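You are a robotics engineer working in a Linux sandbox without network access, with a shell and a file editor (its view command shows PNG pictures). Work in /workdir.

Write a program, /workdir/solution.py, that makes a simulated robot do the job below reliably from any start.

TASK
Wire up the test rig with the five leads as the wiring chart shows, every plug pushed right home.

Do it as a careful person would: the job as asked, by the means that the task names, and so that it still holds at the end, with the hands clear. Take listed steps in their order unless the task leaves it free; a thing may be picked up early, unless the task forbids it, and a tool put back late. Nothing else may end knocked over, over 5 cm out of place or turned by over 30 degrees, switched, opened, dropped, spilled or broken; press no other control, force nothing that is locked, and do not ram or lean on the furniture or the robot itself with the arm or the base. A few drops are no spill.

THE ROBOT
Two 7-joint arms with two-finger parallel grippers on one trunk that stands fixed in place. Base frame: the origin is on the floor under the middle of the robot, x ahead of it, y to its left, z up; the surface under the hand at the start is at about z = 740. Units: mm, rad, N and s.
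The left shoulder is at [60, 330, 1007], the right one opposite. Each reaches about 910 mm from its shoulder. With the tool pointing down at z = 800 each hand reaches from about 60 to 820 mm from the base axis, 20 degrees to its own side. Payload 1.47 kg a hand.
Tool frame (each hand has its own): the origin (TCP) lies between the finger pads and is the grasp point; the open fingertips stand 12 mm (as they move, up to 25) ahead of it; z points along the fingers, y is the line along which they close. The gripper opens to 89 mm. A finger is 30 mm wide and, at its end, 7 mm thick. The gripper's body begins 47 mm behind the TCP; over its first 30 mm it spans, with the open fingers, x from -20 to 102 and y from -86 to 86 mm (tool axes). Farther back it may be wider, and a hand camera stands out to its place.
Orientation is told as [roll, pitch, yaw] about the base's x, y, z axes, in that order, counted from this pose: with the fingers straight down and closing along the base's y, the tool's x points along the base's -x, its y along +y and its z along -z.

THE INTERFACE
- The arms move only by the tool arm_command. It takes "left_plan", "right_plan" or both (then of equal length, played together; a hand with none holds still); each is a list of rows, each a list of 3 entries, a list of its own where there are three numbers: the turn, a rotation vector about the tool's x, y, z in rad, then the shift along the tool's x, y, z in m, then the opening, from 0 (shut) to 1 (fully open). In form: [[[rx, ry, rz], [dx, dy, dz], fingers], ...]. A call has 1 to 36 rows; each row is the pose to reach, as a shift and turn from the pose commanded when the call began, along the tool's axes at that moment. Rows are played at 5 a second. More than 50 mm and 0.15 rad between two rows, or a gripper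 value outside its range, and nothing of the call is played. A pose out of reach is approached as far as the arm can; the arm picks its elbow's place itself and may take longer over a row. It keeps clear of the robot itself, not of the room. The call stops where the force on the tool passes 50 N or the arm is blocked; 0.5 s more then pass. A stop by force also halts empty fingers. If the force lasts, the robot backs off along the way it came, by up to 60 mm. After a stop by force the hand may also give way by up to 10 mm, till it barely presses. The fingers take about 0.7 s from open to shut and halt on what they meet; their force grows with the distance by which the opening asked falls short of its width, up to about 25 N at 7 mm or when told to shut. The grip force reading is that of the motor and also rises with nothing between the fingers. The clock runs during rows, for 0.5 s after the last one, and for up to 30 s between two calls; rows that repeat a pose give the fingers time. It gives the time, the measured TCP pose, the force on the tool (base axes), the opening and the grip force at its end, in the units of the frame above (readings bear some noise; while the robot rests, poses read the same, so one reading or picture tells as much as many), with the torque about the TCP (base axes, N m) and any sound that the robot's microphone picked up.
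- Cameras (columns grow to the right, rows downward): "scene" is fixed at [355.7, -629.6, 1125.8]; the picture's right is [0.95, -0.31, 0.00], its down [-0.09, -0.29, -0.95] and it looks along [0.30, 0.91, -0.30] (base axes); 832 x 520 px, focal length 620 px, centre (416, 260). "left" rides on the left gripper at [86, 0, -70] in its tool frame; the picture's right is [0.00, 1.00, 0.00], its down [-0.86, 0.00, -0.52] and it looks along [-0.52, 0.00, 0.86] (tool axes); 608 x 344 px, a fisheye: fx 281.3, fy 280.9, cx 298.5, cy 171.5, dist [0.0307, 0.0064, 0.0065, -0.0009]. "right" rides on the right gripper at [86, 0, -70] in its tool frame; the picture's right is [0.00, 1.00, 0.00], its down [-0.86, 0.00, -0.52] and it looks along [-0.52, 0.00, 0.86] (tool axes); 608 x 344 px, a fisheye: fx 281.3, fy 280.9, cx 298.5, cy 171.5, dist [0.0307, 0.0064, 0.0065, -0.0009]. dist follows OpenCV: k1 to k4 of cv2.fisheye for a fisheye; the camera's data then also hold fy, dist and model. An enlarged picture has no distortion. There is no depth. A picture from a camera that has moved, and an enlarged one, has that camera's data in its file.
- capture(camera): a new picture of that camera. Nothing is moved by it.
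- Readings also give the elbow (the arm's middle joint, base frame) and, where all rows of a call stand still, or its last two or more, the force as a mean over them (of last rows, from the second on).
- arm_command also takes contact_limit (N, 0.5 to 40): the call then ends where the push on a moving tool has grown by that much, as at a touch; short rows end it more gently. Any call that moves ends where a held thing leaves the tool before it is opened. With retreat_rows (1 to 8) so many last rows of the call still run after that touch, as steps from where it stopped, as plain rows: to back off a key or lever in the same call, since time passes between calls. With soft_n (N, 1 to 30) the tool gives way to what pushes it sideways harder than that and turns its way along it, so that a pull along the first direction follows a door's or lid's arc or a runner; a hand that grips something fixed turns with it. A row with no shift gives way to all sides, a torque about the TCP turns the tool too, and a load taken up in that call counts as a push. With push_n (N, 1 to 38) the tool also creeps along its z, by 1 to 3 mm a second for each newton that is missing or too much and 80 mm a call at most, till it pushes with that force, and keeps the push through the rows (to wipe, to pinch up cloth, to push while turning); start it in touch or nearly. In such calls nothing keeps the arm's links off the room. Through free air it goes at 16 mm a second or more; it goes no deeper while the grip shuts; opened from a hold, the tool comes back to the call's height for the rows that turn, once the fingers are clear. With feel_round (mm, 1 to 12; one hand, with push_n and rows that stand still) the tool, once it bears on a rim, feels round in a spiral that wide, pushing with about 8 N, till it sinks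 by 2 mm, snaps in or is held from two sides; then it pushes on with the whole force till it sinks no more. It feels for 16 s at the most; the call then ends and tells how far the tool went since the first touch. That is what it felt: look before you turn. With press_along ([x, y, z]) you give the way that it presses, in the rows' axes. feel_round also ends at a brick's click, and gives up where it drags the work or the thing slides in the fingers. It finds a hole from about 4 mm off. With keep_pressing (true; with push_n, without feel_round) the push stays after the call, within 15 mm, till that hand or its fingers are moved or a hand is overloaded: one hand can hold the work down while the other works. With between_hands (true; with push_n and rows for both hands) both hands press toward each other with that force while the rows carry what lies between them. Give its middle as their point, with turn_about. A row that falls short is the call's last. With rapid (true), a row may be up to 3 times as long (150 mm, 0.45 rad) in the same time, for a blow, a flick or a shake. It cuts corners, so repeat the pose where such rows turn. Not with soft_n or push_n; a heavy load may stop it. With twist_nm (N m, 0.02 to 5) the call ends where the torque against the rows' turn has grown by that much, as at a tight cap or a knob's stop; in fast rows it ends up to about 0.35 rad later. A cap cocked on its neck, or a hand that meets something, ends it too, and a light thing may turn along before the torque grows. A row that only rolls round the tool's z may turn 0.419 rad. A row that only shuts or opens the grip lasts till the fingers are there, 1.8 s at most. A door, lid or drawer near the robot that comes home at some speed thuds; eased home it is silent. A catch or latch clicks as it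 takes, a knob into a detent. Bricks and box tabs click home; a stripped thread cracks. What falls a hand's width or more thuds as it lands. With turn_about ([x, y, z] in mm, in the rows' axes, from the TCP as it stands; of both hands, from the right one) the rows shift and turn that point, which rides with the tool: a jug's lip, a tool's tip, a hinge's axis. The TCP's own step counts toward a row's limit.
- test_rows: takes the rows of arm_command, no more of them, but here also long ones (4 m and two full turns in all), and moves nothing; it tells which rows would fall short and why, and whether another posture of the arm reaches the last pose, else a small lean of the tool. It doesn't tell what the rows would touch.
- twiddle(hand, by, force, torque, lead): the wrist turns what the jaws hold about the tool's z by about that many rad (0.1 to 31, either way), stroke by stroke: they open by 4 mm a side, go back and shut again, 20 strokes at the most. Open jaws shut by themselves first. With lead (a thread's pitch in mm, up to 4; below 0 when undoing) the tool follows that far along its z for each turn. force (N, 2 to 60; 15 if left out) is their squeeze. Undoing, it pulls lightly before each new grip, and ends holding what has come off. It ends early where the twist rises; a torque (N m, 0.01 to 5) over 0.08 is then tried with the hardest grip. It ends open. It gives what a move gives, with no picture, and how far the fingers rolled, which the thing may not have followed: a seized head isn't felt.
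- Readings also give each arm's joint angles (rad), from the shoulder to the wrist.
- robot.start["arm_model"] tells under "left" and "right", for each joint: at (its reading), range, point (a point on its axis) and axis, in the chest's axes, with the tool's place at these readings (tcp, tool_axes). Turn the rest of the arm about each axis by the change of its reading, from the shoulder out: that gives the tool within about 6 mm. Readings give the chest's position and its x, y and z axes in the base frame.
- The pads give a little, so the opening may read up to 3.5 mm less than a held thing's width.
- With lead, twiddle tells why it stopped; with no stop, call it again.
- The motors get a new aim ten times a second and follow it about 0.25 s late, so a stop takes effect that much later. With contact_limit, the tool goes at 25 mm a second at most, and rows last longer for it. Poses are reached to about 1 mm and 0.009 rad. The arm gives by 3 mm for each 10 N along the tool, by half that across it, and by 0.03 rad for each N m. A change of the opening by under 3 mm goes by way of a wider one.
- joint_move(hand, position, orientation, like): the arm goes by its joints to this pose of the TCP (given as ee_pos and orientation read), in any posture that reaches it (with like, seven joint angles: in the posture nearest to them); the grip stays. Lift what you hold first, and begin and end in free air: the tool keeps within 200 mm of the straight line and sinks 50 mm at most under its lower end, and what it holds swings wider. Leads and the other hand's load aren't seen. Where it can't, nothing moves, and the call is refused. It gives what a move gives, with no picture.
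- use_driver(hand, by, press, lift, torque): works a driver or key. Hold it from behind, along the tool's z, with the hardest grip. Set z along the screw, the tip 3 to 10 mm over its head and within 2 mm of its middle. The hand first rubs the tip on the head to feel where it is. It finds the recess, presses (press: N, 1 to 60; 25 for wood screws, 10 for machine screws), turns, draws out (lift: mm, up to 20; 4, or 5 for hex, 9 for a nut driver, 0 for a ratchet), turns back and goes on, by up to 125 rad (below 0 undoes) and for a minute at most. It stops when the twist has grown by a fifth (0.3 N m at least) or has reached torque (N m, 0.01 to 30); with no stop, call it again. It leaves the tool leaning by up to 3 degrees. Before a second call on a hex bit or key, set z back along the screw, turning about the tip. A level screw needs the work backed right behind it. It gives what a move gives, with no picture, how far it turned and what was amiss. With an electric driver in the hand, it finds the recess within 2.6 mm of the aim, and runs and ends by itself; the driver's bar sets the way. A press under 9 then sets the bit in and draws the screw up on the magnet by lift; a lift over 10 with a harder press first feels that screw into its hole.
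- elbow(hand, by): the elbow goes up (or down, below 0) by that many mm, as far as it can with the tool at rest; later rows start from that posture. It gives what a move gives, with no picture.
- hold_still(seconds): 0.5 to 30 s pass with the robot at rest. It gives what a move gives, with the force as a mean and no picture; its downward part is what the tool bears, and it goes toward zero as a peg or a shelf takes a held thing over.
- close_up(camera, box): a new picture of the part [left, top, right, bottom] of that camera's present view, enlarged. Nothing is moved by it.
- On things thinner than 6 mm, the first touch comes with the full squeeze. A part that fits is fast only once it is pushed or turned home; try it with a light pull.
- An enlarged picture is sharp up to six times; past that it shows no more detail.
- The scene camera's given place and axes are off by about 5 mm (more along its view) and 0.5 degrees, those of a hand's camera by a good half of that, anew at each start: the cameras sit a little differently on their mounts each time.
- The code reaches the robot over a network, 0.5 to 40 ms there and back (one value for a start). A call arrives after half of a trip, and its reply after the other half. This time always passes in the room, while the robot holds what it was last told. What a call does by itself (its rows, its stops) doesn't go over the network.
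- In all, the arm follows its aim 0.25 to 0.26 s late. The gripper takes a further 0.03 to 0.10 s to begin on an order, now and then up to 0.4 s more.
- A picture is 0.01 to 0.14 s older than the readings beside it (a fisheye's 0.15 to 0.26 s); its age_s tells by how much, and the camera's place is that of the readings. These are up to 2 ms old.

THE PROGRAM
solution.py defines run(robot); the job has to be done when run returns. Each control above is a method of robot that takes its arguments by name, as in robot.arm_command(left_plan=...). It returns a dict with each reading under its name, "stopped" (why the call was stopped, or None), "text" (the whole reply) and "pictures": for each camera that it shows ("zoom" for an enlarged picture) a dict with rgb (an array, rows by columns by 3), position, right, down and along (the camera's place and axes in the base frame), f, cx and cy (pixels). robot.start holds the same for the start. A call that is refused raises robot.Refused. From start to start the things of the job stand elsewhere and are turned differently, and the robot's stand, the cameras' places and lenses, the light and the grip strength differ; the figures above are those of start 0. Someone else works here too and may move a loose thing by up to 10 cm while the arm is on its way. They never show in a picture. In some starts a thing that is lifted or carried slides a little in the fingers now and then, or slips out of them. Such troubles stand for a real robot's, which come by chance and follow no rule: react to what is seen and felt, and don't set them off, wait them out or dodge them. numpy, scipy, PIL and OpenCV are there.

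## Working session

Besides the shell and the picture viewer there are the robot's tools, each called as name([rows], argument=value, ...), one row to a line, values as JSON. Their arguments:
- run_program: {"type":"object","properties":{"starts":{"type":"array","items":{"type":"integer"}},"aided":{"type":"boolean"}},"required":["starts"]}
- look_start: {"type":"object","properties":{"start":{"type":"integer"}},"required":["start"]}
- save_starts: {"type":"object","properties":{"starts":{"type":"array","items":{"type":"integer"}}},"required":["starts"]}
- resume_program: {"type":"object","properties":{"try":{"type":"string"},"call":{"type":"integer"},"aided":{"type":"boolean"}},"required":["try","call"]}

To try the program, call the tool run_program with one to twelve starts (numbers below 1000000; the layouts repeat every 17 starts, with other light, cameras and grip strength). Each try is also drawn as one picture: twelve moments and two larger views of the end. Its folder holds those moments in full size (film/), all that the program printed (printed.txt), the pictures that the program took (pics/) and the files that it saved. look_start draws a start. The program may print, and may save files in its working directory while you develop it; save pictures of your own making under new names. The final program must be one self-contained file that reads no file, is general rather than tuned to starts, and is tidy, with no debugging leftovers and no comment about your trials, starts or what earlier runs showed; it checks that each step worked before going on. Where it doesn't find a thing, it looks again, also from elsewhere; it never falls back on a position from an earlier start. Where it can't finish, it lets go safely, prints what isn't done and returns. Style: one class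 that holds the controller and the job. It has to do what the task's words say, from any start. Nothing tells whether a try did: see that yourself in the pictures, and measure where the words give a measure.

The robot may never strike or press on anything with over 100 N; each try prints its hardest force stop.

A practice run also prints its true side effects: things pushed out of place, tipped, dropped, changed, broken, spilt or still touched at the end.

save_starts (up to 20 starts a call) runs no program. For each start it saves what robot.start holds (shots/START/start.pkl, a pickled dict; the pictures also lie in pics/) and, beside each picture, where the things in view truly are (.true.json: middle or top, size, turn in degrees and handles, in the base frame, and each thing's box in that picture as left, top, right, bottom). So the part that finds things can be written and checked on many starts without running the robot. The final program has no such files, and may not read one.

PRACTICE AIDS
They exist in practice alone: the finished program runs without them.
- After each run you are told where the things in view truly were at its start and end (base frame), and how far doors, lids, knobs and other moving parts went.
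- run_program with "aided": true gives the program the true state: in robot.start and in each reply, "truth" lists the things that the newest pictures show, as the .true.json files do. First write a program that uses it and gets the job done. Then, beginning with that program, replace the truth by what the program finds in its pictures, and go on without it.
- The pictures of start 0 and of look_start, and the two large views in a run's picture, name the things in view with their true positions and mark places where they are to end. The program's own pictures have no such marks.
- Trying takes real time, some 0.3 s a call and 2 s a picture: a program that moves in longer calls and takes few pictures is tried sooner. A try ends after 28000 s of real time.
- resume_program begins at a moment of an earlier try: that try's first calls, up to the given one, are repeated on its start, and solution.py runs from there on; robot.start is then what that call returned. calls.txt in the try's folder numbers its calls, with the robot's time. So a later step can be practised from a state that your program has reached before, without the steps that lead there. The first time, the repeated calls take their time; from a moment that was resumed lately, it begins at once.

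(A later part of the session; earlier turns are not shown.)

```bash
cd /workdir; ls; ls src; wc -l src/*.py; cat mk.sh sh.sh
```

```text
b1.py
b2.py
b3.py
b4.py
ba0.py
ba1.py
base.py
cl.py
cl2.py
dev.py
iktest.py
lg.py
mk.sh
mo.py
mont.py
off.py
old
pics
runs
sh.sh
shots
solution.py
src
st.py
start0
t1.py
t10.py
t11.py
t12.py
t2.py
t3.py
t4.py
t5.py
t6.py
t7.py
t8.py
t9.py
tmp
a_head.py
b_arm.py
c_rig.py
d_plug.py
dbg.py
e_survey.py
f_hand.py
g_plan.py
t_collect.py
t_e1.py
t_e2.py
t_e3.py
t_e4.py
t_run.py
  173 src/a_head.py
  226 src/b_arm.py
  161 src/c_rig.py
  107 src/d_plug.py
   31 src/dbg.py
  199 src/e_survey.py
  231 src/f_hand.py
  366 src/g_plan.py
   42 src/t_collect.py
   37 src/t_e1.py
   31 src/t_e2.py
   53 src/t_e3.py
   31 src/t_e4.py
    9 src/t_run.py
 1697 total
#!/bin/bash
cd /workdir; cat src/[a-s]_*.py src/dbg.py src/$1.py > solution.py; python -c "import ast;ast.parse(open('solution.py').read())"
#!/bin/bash
grep -v '\[look\|  jobs\|   enter\|   home\|heard: snap\|   grip' runs/$1/dbg.txt | sed -e "s/arm_command \['stopped in row \([0-9]*\) .*the force on the tool changed.*/touch r\1/" -e 's/ 0.0 None//' | tr '\n' '|' | sed -e 's/|t /\nt /g' -e 's/  */ /g' | cut -c1-${2:-260}
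```

```bash
cd /workdir; cat src/a_head.py src/b_arm.py
```

```text
"""Wire up the test rig: five leads, ten plugs, each pushed home as the chart shows."""
import itertools

import cv2
import numpy as np
from scipy.ndimage import gaussian_filter1d
from scipy.optimize import least_squares
from scipy.spatial.distance import cdist
from scipy.spatial.transform import Rotation

# Lengths are mm and angles rad. The rig's frame has its origin on the bench under the 12 V
# socket, x into the sockets and y to the left.
BENCH_Z = 740.0
SOCKET_HEIGHT = 34.0
SOCKETS = {  # name: (y in the rig's frame, kind)
    "12 V": (0, "power"), "24 V": (-42, "power"),
    "FUSE IN": (-104, "power"), "FUSE OUT": (-146, "power"),
    "POWER": (-208, "power"), "MOTOR": (-250, "motor"), "DATA": (-292, "signal"),
    "MOTOR IN": (-354, "motor"),
    "SPEED": (-416, "signal"), "AUX 1": (-458, "signal"), "AUX 2": (-500, "signal"),
    "RADIO OUT": (-562, "signal"),
}
CHART = [("12 V", "FUSE IN"), ("FUSE OUT", "POWER"), ("MOTOR", "MOTOR IN"),
         ("DATA", "SPEED"), ("AUX 2", "RADIO OUT")]
USED = [name for pair in CHART for name in pair]
RIM = {"power": (19.7, 16.1), "motor": (22.1, 12.5), "signal": (20.1, 12.5)}  # width, height
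# Length, width and height of a plug's body and nose. A plug's frame has its origin where the two
# meet, and x along the nose. A stretch of cable is taken in the same way as a plug's body.
BODY = {"power": (26.0, 17.0, 13.0), "motor": (26.0, 20.0, 12.0), "signal": (26.0, 16.0, 12.0),
        "cable": (26.0, 4.5, 4.5)}
NOSE = {"power": (13.0, 11.7, 8.1), "motor": (9.0, 14.0, 4.5), "signal": (9.0, 12.0, 4.5)}
ROUNDING = 1.2
SILHOUETTE = [(-22, 0), (-11, -7), (0, -7), (11, -7), (22, 0), (11, 7), (0, 7), (-11, 7), (-22, 0)]
CABLE_STEPS = 51  # a cable's length in steps of 5 mm
MAP_X, MAP_Y = (-360, 10), (-720, 100)  # the part of the bench that is mapped
SURVEY_Y = (-60, -275, -490)  # where the bench is looked at
SECOND_Y = (-5, -165, -385, -540)  # where it is looked at again if a plug is missing
MAT_Y = (-610, 25)  # where plugs may be put down
WALL_Y = 92.0  # the wall beside the bench, in the rig's frame

# A lead is a springy U. It is either drawn over the bench by one plug, or hoisted clear and
# landed: the hanging plug touches down first, and stays the farther from the held one the more
# the hand sweeps sideways on its way down. If neither plug can be taken, the lead is lifted by
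# its cable and laid out afresh.
SKIM, CARRY, TOUCHDOWN, HOISTED = 30.0, 70.0, 245.0, 330.0  # heights of the held plug
HOIST_TILT = -0.3  # the hand leans forward up there, which keeps the rig within reach
SWEEPS = (-16.0, 0.0, 55.0, 110.0)
LANDING_X = -48.0

HANDS = ("left", "right")
TOOL_DOWN = np.diag([-1.0, 1.0, -1.0])
CAMERA_MOUNT = np.array([86.0, 0.0, -70.0])
SHOULDER = {"left": (60.0, 330.0), "right": (60.0, -330.0)}
REACH = 728.0  # from the shoulder to a plug, seen from above
MAX_OPENING = 89.0
FINGER_REACH = 25.0  # of the nearly shut fingertips beyond the TCP
GRIP_BACK = 19.5  # from the front of a plug's body to the middle of the fingers
GRIP_LEAN = -0.04
TIP_GAP = 2.0  # between the fingertips and the bench
HUB = {"left": (450.0, 230.0, 1030.0), "right": (450.0, -150.0, 1030.0)}
PARK = {"left": (400.0, 300.0, 1080.0), "right": (400.0, -400.0, 1080.0)}
# Postures at the hub. The last joint has a gap in its range just where the hand faces the
# rig, so there are postures on either side of it.
POSTURES = {
    "left": [(1.3, 0.5, -1.5, 2.2, 0.6, 1.2, 2.9), (1.5, 1.1, -1.9, 2.2, 1.0, 1.6, 2.5),
             (0.25, -0.2, 0.0, 2.0, 0.0, 1.3, -2.9)],
    "right": [(0.4, -0.2, 0.0, 2.0, 0.0, 1.3, -2.7), (-1.0, 0.4, 1.5, 2.1, -0.4, 1.2, -2.4),
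              (1.6, 0.8, -1.7, 2.1, 0.8, 1.4, 2.8)],
}
UP = np.array([0.0, 0.0, 1.0])


def turned(vector):
    """The rotation matrix of a rotation vector."""
    return cv2.Rodrigues(np.asarray(vector, float))[0]


def turn_of(matrix):
    """The rotation vector of a rotation matrix."""
    return Rotation.from_matrix(matrix).as_rotvec()


def axes_of(yaw, pitch=0.0, roll=0.0):
    """Axes turned by roll, pitch and yaw about x, y and z, in that order."""
    return turned((0, 0, yaw)) @ turned((0, pitch, 0)) @ turned((roll, 0, 0))


def tool_axes(yaw, pitch=0.0, roll=0.0):
    return axes_of(yaw, pitch, roll) @ TOOL_DOWN


def yaw_of(axes):
    return np.arctan2(axes[1, 0], axes[0, 0])


def wrapped(angle):
    return (angle + np.pi) % (2 * np.pi) - np.pi


def heading(yaw):
    return np.stack([np.cos(yaw), np.sin(yaw)], axis=-1)


def ramp(values, full, none):
    """1 where the values are at `full` or beyond, falling to 0 at `none`."""
    return np.clip((values - none) / (full - none), 0, 1)


def plug_at(kind, at, yaw=0.0, **more):
    """A plug as the planner sees it: the middle of its body and its yaw, in the rig's frame."""
    return dict(kind=kind, at=np.asarray(at, float), yaw=yaw, **more)


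def seated(name):
    """The plug that is home in this socket."""
    y, kind = SOCKETS[name]
    return plug_at(kind, (-13, y), socket=name)


def around(plug, spots):
    """Places on the bench that are given along and across a plug."""
    ahead = heading(plug["yaw"])
    return plug["at"] + np.asarray(spots) @ np.array([ahead, ahead[::-1] * (-1, 1)])


def free_course(ends):
    """The course that a lead takes from its left to its right plug when nothing bears on it."""
    spread = np.linalg.norm(ends[0]["at"] - ends[1]["at"])
    back, bulge = 0.33 * spread - 188, 0.45 * max(104 - spread, 0)
    points = np.vstack([around(ends[0], [(-13, 0), (back, bulge)]), around(ends[1], [(back, -bulge), (-13, 0)])])
    part = np.linspace(0, 1, 40)[:, None]
    return ((1 - part) ** (3, 2, 1, 0) * part ** (0, 1, 2, 3) * (1, 3, 3, 1)) @ points


def evenly(course):
    """A course as points one millimetre apart."""
    lengths = np.r_[0, np.cumsum(np.linalg.norm(np.diff(course, axis=0), axis=1))]
    return np.transpose([np.interp(np.arange(lengths[-1]), lengths, part) for part in course.T])


def on_cable(course, part, turn):
    """The stretch at this part of a cable's length as a plug, turned from the cable's way."""
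    course = evenly(course)
    index = int(part * len(course))
    along = course[index + 10] - course[index - 10]
    yaw = wrapped(np.arctan2(along[1], along[0]) + turn)
    return plug_at("cable", course[index] + (GRIP_BACK - BODY["cable"][0] / 2) * heading(yaw), yaw, part=part)


def project(view, points):
    """Pixels of base-frame points in an enlarged (undistorted) picture."""
    local = (np.asarray(points, float) - view["position"]) @ view["axes"].T
    return view["centre"] + view["f"] * local[..., :2] / np.maximum(local[..., 2:], 1e-3)


def sample(image, pixels):
    """Bilinear samples of an image at a 2-D array of pixels."""
    pixels = np.asarray(pixels, np.float32)
    return cv2.remap(image, pixels[..., 0], pixels[..., 1], cv2.INTER_LINEAR,
                     borderMode=cv2.BORDER_REPLICATE)


def inside(view, pixels, margin=0):
    size = np.array(view["rgb"].shape[1::-1]) - 1
    return ((pixels >= margin) & (pixels <= size - margin)).all(axis=-1)


def remounted(view, error):
    """The view with a shift (mm) and turn (rad) of the camera on its mount applied."""
    return dict(view, position=view["position"] + error[:3] @ view["axes"],
                axes=turned(error[3:]) @ view["axes"])


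class Wiring:
    """The controller and the job."""

    def __init__(self, robot):
        self.robot = robot
        self.state = robot.start
        self.model = {hand: self.read_model(robot.start, hand) for hand in HANDS}
        self.aim = {hand: self.pose(hand) for hand in HANDS}
        self.opening = {hand: MAX_OPENING for hand in HANDS}
        self.mount = {hand: np.zeros(6) for hand in HANDS}
        self.rig = {}  # hand: x, y, z and yaw of the rig as that hand's camera sees it
        self.calibrated = False
        self.wall = 480.0  # a cautious value until the rig is found
        self.grip = None  # the held plug's pose in the tool's frame
        self.pictures = {}  # survey pictures that are up to date
        self.wired = set()  # sockets with a plug in them
        self.checked = set()  # those of them that were seen to be home since the last pop
        self.inspected = False  # whether the last look at all plugs has begun
        self.misses = []  # places where taking a plug failed
        self.setbacks = 0  # moves since the last lead was finished
        self.chance = np.random.default_rng(0)

    # ---------------------------------------------------------------- arm model

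    @staticmethod
    def read_model(start, hand):
        model = {key: np.array(value, float) for key, value in start["arm_model"][hand].items()}
        origin, axes = np.array(start["chest position"]), np.array(start["chest axes"])
        return {"at": model["at"], "range": model["range"],
                "point": origin + model["point"] @ axes, "tcp": origin + model["tcp"] @ axes,
                "axis": model["axis"] @ axes / np.linalg.norm(model["axis"], axis=1)[:, None],
                "tool": (model["tool_axes"] @ axes).T}

    def forward(self, hand, joints):
        """TCP, tool axes, joint points and joint axes at these joint angles."""
        model = self.model[hand]
        turn, shift = np.eye(3), np.zeros(3)
        points, axes = np.zeros((7, 3)), np.zeros((7, 3))
        for i in range(7):
            point, axis = model["point"][i], model["axis"][i]
            points[i], axes[i] = turn @ point + shift, turn @ axis
            step = turned(axis * (joints[i] - model["at"][i]))
            shift = shift + turn @ (point - step @ point)
            turn = turn @ step
        return turn @ model["tcp"] + shift, turn @ model["tool"], points, axes

    def ik_step(self, hand, joints, position, axes):
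        """One least-motion step toward a pose, the way the robot's own controller takes it."""
        low, high = self.model[hand]["range"].T
        tcp, tool, points, joint_axes = self.forward(hand, joints)
        jacobian = np.vstack([np.cross(joint_axes, tcp - points).T / 1000, joint_axes.T])
        error = np.r_[(position - tcp) / 1000, turn_of(axes @ tool.T)]
        free, fixed = np.ones(7), np.zeros(7)
        for _ in range(2):
            part = jacobian * free
            step = fixed + part.T @ np.linalg.solve(part @ part.T + 2e-6 * np.eye(6),
                                                    error - jacobian @ fixed)
            over = (joints + step < low) | (joints + step > high)
            if not over.any():
                break
            fixed = np.where(over, np.clip(joints + step, low, high) - joints, 0)
            free = np.where(over, 0.0, 1.0)
        step *= min(1.0, 0.3 / max(np.abs(step).max(), 1e-9))
        return np.clip(joints + step, low, high)

    def wall_gap(self, hand, joints):
        """The least distance of elbow, wrist and gripper from the wall."""
        tcp, tool, points, _ = self.forward(hand, joints)
        return min(self.wall - points[3, 1] - 135, self.wall - points[4, 1] - 80,
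                   self.hand_gap(tcp, tool))

    def hand_gap(self, tcp, tool):
        """The distance of the half-shut gripper and its camera from the wall."""
        outline = np.array([(x, side * y, z) for side in (-1, 1) for x, y, z in
                            ((15, 70, -70), (-15, 70, -70), (35, 52, -120), (-35, 52, -120),
                             (104, 18, -65), (-64, 20, -110), (0, 50, -250))])
        return self.wall - (tcp + outline @ tool.T)[:, 1].max()

    def rehearse(self, hand, joints, poses):
        """The arm's strain along straight moves through the poses (None if it would fall
        short or come near the wall) and its joint angles at the end. Where the left arm's last
        joint nears its lower end, the robot swings that elbow toward the wall by itself."""
        joints = np.array(joints, float)
        strain, lowest = 0.0, min(-3.0, joints[6] - 0.01) if hand == "left" else -np.inf
        for position, axes in poses:
            start, start_axes, _, _ = self.forward(hand, joints)
            turn = turn_of(axes @ start_axes.T)
            count = int(1 + max(np.linalg.norm(position - start) / 20, np.linalg.norm(turn) / 0.08))
            for part in np.r_[np.arange(1, count + 1) / count, 1, 1]:
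                joints = self.ik_step(hand, joints, start + part * (position - start),
                                      turned(part * turn) @ start_axes)
                gap = self.wall_gap(hand, joints)
                elbow = self.forward(hand, joints)[2][3]
                if gap < 4 or elbow[2] < 960 or joints[6] < lowest:
                    return None, joints
                strain = max(strain, 1 - gap / 30, (1090 - elbow[2]) / 100,
                             (abs(joints[6]) - 2.9) / 0.2, (1.0 - joints[3]) / 0.3)
            tcp, tool, _, _ = self.forward(hand, joints)
            if np.linalg.norm(tcp - position) > 1 or np.linalg.norm(turn_of(axes @ tool.T)) > 0.01:
                return None, joints
        return strain, joints

    def hub_postures(self, hand):
        for seed in POSTURES[hand]:
            joints = np.array(seed)
            for _ in range(25):
                joints = self.ik_step(hand, joints, np.array(HUB[hand]), TOOL_DOWN)
            yield joints

    def best_posture(self, hand, poses):
        """(strain, posture at the hub) from which the poses are best reached, or None."""
        found = [(self.rehearse(hand, joints, poses)[0], joints) for joints in self.hub_postures(hand)]
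        return min((item for item in found if item[0] is not None), key=lambda item: item[0],
                   default=None)

    # ---------------------------------------------------------------- motion

    def pose(self, hand):
        roll, pitch, yaw = self.state[hand + "_orientation"]
        return np.array(self.state[hand + "_ee_pos"], float), tool_axes(yaw, pitch, roll)

    def joints(self, hand):
        return np.array(self.state[hand + "_joint angles"], float)

    def force(self, hand):
        return np.array(self.state[hand + "_force"], float)

    def move(self, hand, position=None, axes=None, opening=None, pace=35.0, rest=1, eased=False, **options):
        """A straight move, `pace` mm a row, then `rest` still rows. True unless it was stopped."""
        start, start_axes = self.aim[hand]
        position = start if position is None else np.asarray(position, float)
        axes = start_axes if axes is None else axes
        if opening is not None:
            self.opening[hand] = min(opening, MAX_OPENING)
        shift, turn = start_axes.T @ (position - start), turn_of(start_axes.T @ axes)
        count = int(max(np.ceil(np.linalg.norm(shift) / pace), np.ceil(np.linalg.norm(turn) / 0.12), 1))
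        if eased:
            count = int(1.5 * count) + 3
        if count + rest > 36:
            middle = (start + position) / 2, start_axes @ turned(turn / 2)
            return (self.move(hand, *middle, pace=pace, rest=0, eased=eased, **options)
                    and self.move(hand, position, axes, pace=pace, rest=rest, eased=eased, **options))
        parts = np.r_[np.arange(1, count + 1) / count, np.ones(rest)]
        rows = [[(part * turn).tolist(), (part * shift / 1000).tolist(), self.opening[hand] / MAX_OPENING]
                for part in (parts ** 2 * (3 - 2 * parts) if eased else parts)]
        self.state = self.robot.arm_command(**{hand + "_plan": rows}, **options)
        if "pop" in self.state["text"].partition("heard")[2]:
            self.checked.clear()
        stopped = bool(self.state["stopped"])
        self.aim[hand] = self.pose(hand) if stopped else (position, axes)
        return not stopped

    def travel(self, hand, position, axes=None, **options):
        """A move through free air that has to arrive."""
        if not self.move(hand, position, axes, **options):
            raise RuntimeError(f"the {hand} arm was stopped: {self.state['stopped']}")
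        if np.linalg.norm(self.pose(hand)[0] - self.aim[hand][0]) > 6:
            self.aim[hand] = self.pose(hand)
            print('   short', position, self.pose(hand)[0], self.joints('left'), self.joints('right'), self.state['text'][-200:])  #DBG
            raise RuntimeError(f"the {hand} arm fell short")

    def rise(self, hand, height):
        position = self.aim[hand][0]
        if position[2] < height - 1:
            self.travel(hand, np.r_[position[:2], height], rest=0)

    def take_posture(self, hand, joints):
        """Change the arm's posture at the hub, far from the wall and the rig."""
        self.rise(hand, 900)
        hub = np.array(HUB[hand])
        if self.rehearse(hand, self.joints(hand), [(hub, self.aim[hand][1])])[0] is not None:
            self.travel(hand, hub)
        self.state = self.robot.joint_move(hand=hand, position=hub.tolist(), orientation=[0.0, 0.0, 0.0],
                                           like=joints.tolist())
        self.aim[hand] = self.pose(hand) if self.state["stopped"] else (hub, TOOL_DOWN)
        if self.state["stopped"]:
            raise RuntimeError(f"the {hand} arm was stopped: {self.state['stopped']}")

    def make_room(self, hand):
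        """Lift this hand clear of the bench and park the other one."""
        other = HANDS[hand == "left"]
        if np.linalg.norm(self.aim[other][0] - PARK[other]) > 20:
            self.park(other)
        self.rise(hand, 870)

    def within_easy_reach(self, hand, poses):
        strain = self.rehearse(hand, self.joints(hand), poses)[0]
        return strain is not None and strain < 0.4

    def prepare(self, hand, poses):
        """Bring the arm into a posture from which it can pass through the poses."""
        self.make_room(hand)
        if self.within_easy_reach(hand, poses):
            return
        strain = self.rehearse(hand, self.joints(hand), poses)[0]
        best = self.best_posture(hand, poses)
        if best is None and strain is None:
            raise RuntimeError(f"the {hand} arm cannot get there")
        if strain is None or (best is not None and best[0] < strain - 0.2):
            self.take_posture(hand, best[1])

    def park(self, hand):
        self.rise(hand, 900)
        goal = [(np.array(PARK[hand]), TOOL_DOWN)]
        if self.rehearse(hand, self.joints(hand), goal)[0] is None:
            self.take_posture(hand, self.best_posture(hand, goal)[1])
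        self.travel(hand, *goal[0], rest=0)

    # ---------------------------------------------------------------- cameras

    def look(self, hand, box):
        """An enlarged picture of the hand's camera, taken at rest, with its mount error applied."""
        picture = self.robot.close_up(camera=hand, box=[int(edge) for edge in box])["pictures"]["zoom"]
        tcp, tool = self.pose(hand)
        raw = {"rgb": picture["rgb"].astype(np.float32), "f": picture["f"],
               "centre": np.array([picture["cx"], picture["cy"]]),
               "position": tcp + tool @ CAMERA_MOUNT,
               "axes": np.array([picture["right"], picture["down"], picture["along"]]),
               "tcp": tcp, "tool": tool, "opening": self.state[hand + "_opening"]}
        return dict(remounted(raw, self.mount[hand]), raw=raw)

    def look_from(self, hand, position, axes, box, opening=None):
        self.prepare(hand, [(position, axes)])
        self.travel(hand, position, axes, opening=opening, rest=6)
        return self.look(hand, box)
```

```bash
cd /workdir; cat src/c_rig.py src/d_plug.py
```

```text
    # ---------------------------------------------------------------- finding the rig

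    @staticmethod
    def from_rig(rig, points):
        return np.asarray(points, float) @ axes_of(rig[3]).T + rig[:3]

    @staticmethod
    def to_rig(rig, points):
        return (np.asarray(points, float) - rig[:3]) @ axes_of(rig[3])

    def spot_rig(self, view):
        """The rig's rough pose, from its red, green and purple modules; None if not in view."""
        red, green, blue = np.moveaxis(cv2.GaussianBlur(view["rgb"], (0, 0), 1.0) + 3, -1, 0)
        modules = [((red > 1.7 * green) & (red > 1.7 * blue), -170, -80),
                   ((green > 1.2 * red) & (green > 1.12 * blue), -524, -392),
                   ((blue > 1.3 * green) & (red > 1.08 * green), -586, -538)]

        def scores(poses):
            total = []
            for mask, low, high in modules:
                across = np.linspace(low + 4, high - 4, 5)
                on = [(x, y, z) for y in across for x, z in ((0, 10), (0, 20), (3, 56), (60, 56))]
                off = ([(-12, y, 0) for y in across] + [(85, y, 56) for y in across]
                       + [(x, y, 56) for x in (10, 30, 50) for y in (low - 8, high + 8)])
                local = np.array(on + off, float)
                cos, sin = np.cos(poses[:, 2:]), np.sin(poses[:, 2:])
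                points = np.stack([poses[:, :1] + cos * local[:, 0] - sin * local[:, 1],
                                   poses[:, 1:2] + sin * local[:, 0] + cos * local[:, 1],
                                   BENCH_Z + local[:, 2] + 0 * cos], axis=-1)
                pixels = project(view, points)
                hits = sample(mask.astype(np.float32), pixels) * inside(view, pixels)
                total.append(hits[:, :len(on)].mean(axis=1) - hits[:, len(on):].mean(axis=1))
            return np.mean(total, axis=0)

        best, span = np.array([630.0, 420.0, 0.0]), np.array([200.0, 180.0, 0.3])
        for counts in ((41, 37, 13), (15, 15, 15)):
            grid = [np.linspace(-1, 1, count) for count in counts]
            poses = best + span * np.array(list(itertools.product(*grid)))
            values = scores(poses)
            best, span = poses[values > values.max() - 0.02].mean(axis=0), np.array([14, 14, 0.06])
        return np.array([best[0], best[1], BENCH_Z, best[2]]) if values.max() > 0.45 else None

    def rim_image(self, view, rig, name, half, step):
        """The rig's face round a socket, seen square on, bright where it has the rim's colour."""
        y, kind = SOCKETS[name]
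        across, up = np.meshgrid(np.arange(-half[0], half[0] + step / 2, step),
                                 np.arange(-half[1], half[1] + step / 2, step))
        local = np.stack([0 * up, y + across, SOCKET_HEIGHT + up], axis=-1)
        patch = sample(view["rgb"], project(view, self.from_rig(rig, local)))
        red, green, blue = np.moveaxis(patch, -1, 0)
        return {"power": green - blue / 2, "motor": red - blue, "signal": patch.min(axis=-1)}[kind]

    def find_sockets(self, view, rig, reach, names=SOCKETS):
        """{name: pixel of its middle} of the sockets found within `reach` of their expected places."""
        step, matches = 0.25, {}
        for name in names:
            y, kind = SOCKETS[name]
            if inside(view, project(view, self.from_rig(rig, (0, y, SOCKET_HEIGHT))), 10):
                width, height = (2 * round(size / step / 2) + 1 for size in RIM[kind])
                ring = np.pad(np.pad(np.zeros((height - 22, width - 22)), 11, constant_values=1), 6)
                half = [reach + step * (size // 2) for size in ring.shape[::-1]]
                matches[name] = cv2.matchTemplate(self.rim_image(view, rig, name, half, step),
                                                  ring.astype(np.float32), cv2.TM_CCOEFF_NORMED)
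        if not matches:
            return {}
        near = np.ones((25, 25), np.uint8)
        together = sum(np.maximum(cv2.dilate(match, near), 0) ** 4 for match in matches.values())
        row, column = np.argwhere(together >= together.max() - 1e-6).mean(axis=0)
        found = {}
        for name, match in matches.items():
            rows, columns = np.indices(match.shape)
            match = np.where(np.hypot(rows - row, columns - column) < 30, match, 0)
            if match.max() > 0.72:
                up, across = np.array(np.unravel_index(match.argmax(), match.shape)) * step - reach
                shifted = np.r_[self.from_rig(rig, (0, across, up)), rig[3]]
                middle = self.rim_middle(view, shifted, name)
                if middle is not None:
                    found[name] = project(view, middle)
        return found

    def rim_middle(self, view, rig, name):
        """A socket's middle, from the four outer edges of its rim; None unless all are there."""
        y, kind = SOCKETS[name]
        size, step = np.array(RIM[kind]), 0.05
        half = np.round(size / 2 + 3)
        corners = [(0, y + a * (size[0] / 2 + 1), SOCKET_HEIGHT + b * (size[1] / 2 + 1))
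                   for a in (-1, 1) for b in (-1, 1)]
        if not inside(view, project(view, self.from_rig(rig, corners))).all():
            return None
        image = self.rim_image(view, rig, name, half, step)
        middle = []
        for axis in (0, 1):
            places = np.arange(image.shape[1 - axis]) * step - half[axis]
            band = np.abs(np.arange(image.shape[axis]) * step - half[1 - axis]) < 0.3 * size[1 - axis]
            slope = gaussian_filter1d(np.compress(band, image, axis).mean(axis=axis), 3, order=1)
            edges = []
            for side in (-1, 1):
                rise = np.where(np.abs(places - side * size[axis] / 2) < 1.5, -side * slope, 0)
                weight = np.maximum(rise - 0.4 * rise.max(), 0)
                if rise.max() <= 0:
                    return None
                edges.append(weight @ places / weight.sum())
            if abs(edges[1] - edges[0] - size[axis]) > 0.1 * size[axis]:
                return None
            middle.append(np.mean(edges))
        return self.from_rig(rig, (0, y + middle[0], SOCKET_HEIGHT + middle[1]))

    def adjust(self, hand, sightings, rough):
        """Fit the camera's mount error and the rig's pose to the sightings; the rms miss in mm."""
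        def misses(values):
            parts = [values[:3] / 3, values[3:6] / 0.01, (values[6:] - rough) / (20, 20, 0.5, 0.05)]
            for raw, found in sightings:
                view = remounted(raw, values[:6])
                points = self.from_rig(values[6:], [(0, SOCKETS[name][0], SOCKET_HEIGHT) for name in found])
                scale = np.linalg.norm(points - view["position"], axis=1)[:, None] / view["f"]
                parts.append(((project(view, points) - list(found.values())) * scale / 0.15).ravel())
            return np.concatenate(parts)

        fit = least_squares(misses, np.r_[self.mount[hand], self.rig[hand]], loss="soft_l1", f_scale=2.0,
                            x_scale=[1, 1, 1, 0.005, 0.005, 0.005, 1, 1, 1, 0.005])
        self.mount[hand], self.rig[hand] = fit.x[:6], fit.x[6:]
        return 0.15 * np.sqrt(np.mean(fit.fun[10:] ** 2))

    def calibrate(self, hand, rough):
        """Look at the sockets from several sides to learn where the rig and the camera truly are."""
        middle = {"left": -250, "right": -510}[hand]
        stances = [(0, 210, 0.0, -0.3), (-70, 150, -0.35, -0.05), (70, 150, 0.35, -0.05),
                   (0, 125, 0.0, -0.5), (130 if hand == "left" else 40, 190, 0.0, -0.2),
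                   (-30, 170, 0.2, -0.35), (30, 170, -0.2, -0.15)]
        self.rig[hand], sightings = rough, []
        for aside, distance, yaw, pitch in stances:
            rig = self.rig[hand]
            yaw *= -1 if hand == "left" else 1
            axes = tool_axes(rig[3] + yaw, pitch)
            target = self.from_rig(rig, (0, middle + aside, SOCKET_HEIGHT))
            position = target - axes @ (CAMERA_MOUNT + distance * np.array([-0.48, 0, 0.877]))
            position[2] = max(position[2], BENCH_Z + 120)
            try:
                view = self.look_from(hand, position, axes, (168, 40, 428, 300), MAX_OPENING)
            except RuntimeError:
                continue
            found = self.find_sockets(view, rig, 10 if sightings else 20)
            if len(found) >= 2:
                sightings.append((view["raw"], found))
                miss = self.adjust(hand, sightings, rough)
                if len(sightings) >= 5 and miss < 0.4:
                    return True
        return len(sightings) >= 3 and miss < 0.5

    def find_rig(self):
        for position, pitch in (((430, 180, 1100), -0.25), ((500, 120, 1120), -0.3), ((380, 240, 1080), -0.2)):
            view = self.look_from("left", np.array(position, float), tool_axes(0, pitch),
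                                  (60, 0, 540, 344), MAX_OPENING)
            rough = self.spot_rig(view)
            if rough is not None and self.calibrate("left", rough):
                self.wall = self.from_rig(self.rig["left"], (0, WALL_Y, 0))[1]
                self.calibrated = self.calibrate("right", self.rig["left"])
                if self.calibrated:
                    return
        raise RuntimeError("the test rig was not found")

    # ---------------------------------------------------------------- seeing plugs

    @staticmethod
    def outline(view, kind, origin, axes, usable=None):
        """Points of a plug's silhouette (in its own frame, one rounding radius inside its
        surface) and their outward directions in the picture."""
        (length, width, height), (nose, nose_width, nose_height) = BODY[kind], NOSE[kind]
        boxes = [(-length, 0, width, height, ROUNDING), (-2, nose, nose_width, nose_height, ROUNDING / 2),
                 (-length - 14, -length, 8.6, 8.6, 0)]
        hulls = []
        for back, front, wide, high, radius in boxes:
            corners = np.array(list(itertools.product(
                (back + radius, front - radius), (radius - wide / 2, wide / 2 - radius),
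                (radius - high / 2, high / 2 - radius))))
            pixels = project(view, origin + corners @ axes.T).astype(np.float32)
            order = cv2.convexHull(pixels, returnPoints=False).ravel()
            hulls.append((corners[order], pixels[order], radius))
        scale = view["f"] / np.linalg.norm(origin - view["position"])
        found = []
        for index, (corners, pixels, radius) in enumerate(hulls[:2]):
            for a, b in zip(range(len(corners)), np.roll(range(len(corners)), -1)):
                run = pixels[b] - pixels[a]
                count = int(np.linalg.norm(run) / scale / 0.8)
                for part in (np.arange(count) + 0.5) / max(count, 1):
                    normal = np.array([run[1], -run[0]]) / np.linalg.norm(run)
                    pixel = pixels[a] + part * run + normal * radius * scale
                    if all(cv2.pointPolygonTest(hull, pixel.tolist(), True) < -(edge + 0.4) * scale
                           for other, (_, hull, edge) in enumerate(hulls) if other != index):
                        found.append([*(corners[a] + part * (corners[b] - corners[a])), *normal, radius])
        found = np.array(found)
        if usable is not None:
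            found = found[usable(found[:, :3])]
        return found[:, :3], found[:, 3:5], found[:, 5]

    @staticmethod
    def on_outline(view, outline, origin, axes):
        """The pixels of an outline at one pose or a stack of poses, and pixels per mm there."""
        points, normals, radii = outline
        points = origin[..., None, :] + points @ np.swapaxes(axes, -1, -2)
        scale = view["f"] / ((points - view["position"]) @ view["axes"][2])
        return project(view, points) + normals * (radii * scale)[..., None], scale

    def fit_plug(self, view, kind, origin, axes, freedom, usable=None):
        """Fit a plug's pose to the edges in a picture. `freedom` holds the expected errors along
        and about the plug's axes. Gives the pose and the share of the outline that was found."""
        def posed(values):
            return origin + axes @ (values[:3] * freedom[:3]), axes @ turned(values[3:] * freedom[3:])

        values = np.zeros(6)
        pixel = np.linalg.norm(origin - view["position"]) / view["f"]  # in mm
        for reach in (2.0, 1.2, 0.8, 0.6):
            outline = self.outline(view, kind, *posed(values), usable)
            normals = outline[1]
            pixels, scale = self.on_outline(view, outline, *posed(values))
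            steps = np.linspace(-1, 1, 41) * (reach + 2 * pixel)
            colours = sample(view["rgb"], pixels[:, None] + normals[:, None] * (scale[:, None] * steps)[..., None])
            blur = max(0.12, 0.5 * pixel) / (steps[1] - steps[0])
            slopes = gaussian_filter1d(np.sqrt(colours), blur, axis=1, order=1, mode="nearest")
            strength = np.linalg.norm(slopes, axis=-1) * blur
            peak = (strength * np.exp(-0.7 * (steps / steps[-1]) ** 2)).argmax(axis=1)
            crest = np.where(np.abs(np.arange(41) - peak[:, None]) <= 1.5 * blur + 1, strength, 0) ** 3 + 1e-12
            edges = pixels + normals * (scale * (crest @ steps) / crest.sum(axis=1))[:, None]
            weight = np.minimum(strength[np.arange(len(peak)), peak] / 0.35, 1)
            noise = 0.1 + 0.4 * pixel

            def misses(values):
                return ((self.on_outline(view, outline, *posed(values))[0] - edges) * normals).sum(axis=1) / scale

            for _ in range(4):
                miss = misses(values)
                slope = np.transpose([misses(values + step) - miss for step in np.eye(6) * 0.01]) / 0.01
                trust = weight / (1 + (miss / (noise * reach / 0.6)) ** 2) ** 2 / noise ** 2 / 4
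                values = values - np.linalg.solve((slope.T * trust) @ slope + np.eye(6),
                                                  (slope.T * trust) @ miss + values)
        self.dbg = (edges, pixels, weight, misses(values), noise)
        return *posed(values), np.mean(weight * (np.abs(misses(values)) < 0.15 + 1.6 * pixel))

    def search_plug(self, view, kind, origin, axes, shifts, turns, freedom, usable=None):
        """Fit a plug, beginning with whichever of these shifts and turns about its body's middle
        (in its own frame) puts its outline on the strongest edges."""
        blurred = cv2.GaussianBlur(np.sqrt(view["rgb"]), (0, 0),
                                   0.5 * view["f"] / np.linalg.norm(origin - view["position"]))
        half = np.array([BODY[kind][0] / 2, 0, 0])
        middles = origin + (np.array(list(itertools.product(*shifts))) - half) @ axes.T
        best = (-1, None, None)
        for turn in itertools.product(*turns):
            trial = axes @ turned(turn)
            outline = self.outline(view, kind, origin + (trial - axes) @ half, trial, usable)
            pixels, scale = self.on_outline(view, outline, middles + trial @ half, trial)
            step = outline[1] * scale[..., None]
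            contrast = np.linalg.norm(sample(blurred, pixels + step) - sample(blurred, pixels - step), axis=-1)
            scores = np.sqrt(contrast).mean(axis=1)
            if scores.max() > best[0]:
                best = (scores.max(), middles[scores.argmax()] + trial @ half, trial)
        return self.fit_plug(view, kind, *best[1:], np.array(freedom), usable)

    def lying_plug(self, view, kind, origin, axes):
        """Fit a plug that lies flat within a few millimetres of this pose."""
        return self.search_plug(view, kind, origin, axes, (range(-4, 5), range(-4, 5), [0]),
                                ([0], [0], np.linspace(-0.24, 0.24, 9)), (3, 3, 0.4, 0.03, 0.03, 0.1))

    def propped_plug(self, view, kind, origin, axes):
        """Fit a plug that may lean on a cable."""
        return self.search_plug(view, kind, origin, axes, (range(-6, 7), range(-5, 6), (1, 4, 7)),
                                ((-0.4, 0, 0.4), (-0.2, 0, 0.2), (-0.2, -0.1, 0, 0.1, 0.2)),
                                (3, 3, 2, 0.3, 0.15, 0.1))
```

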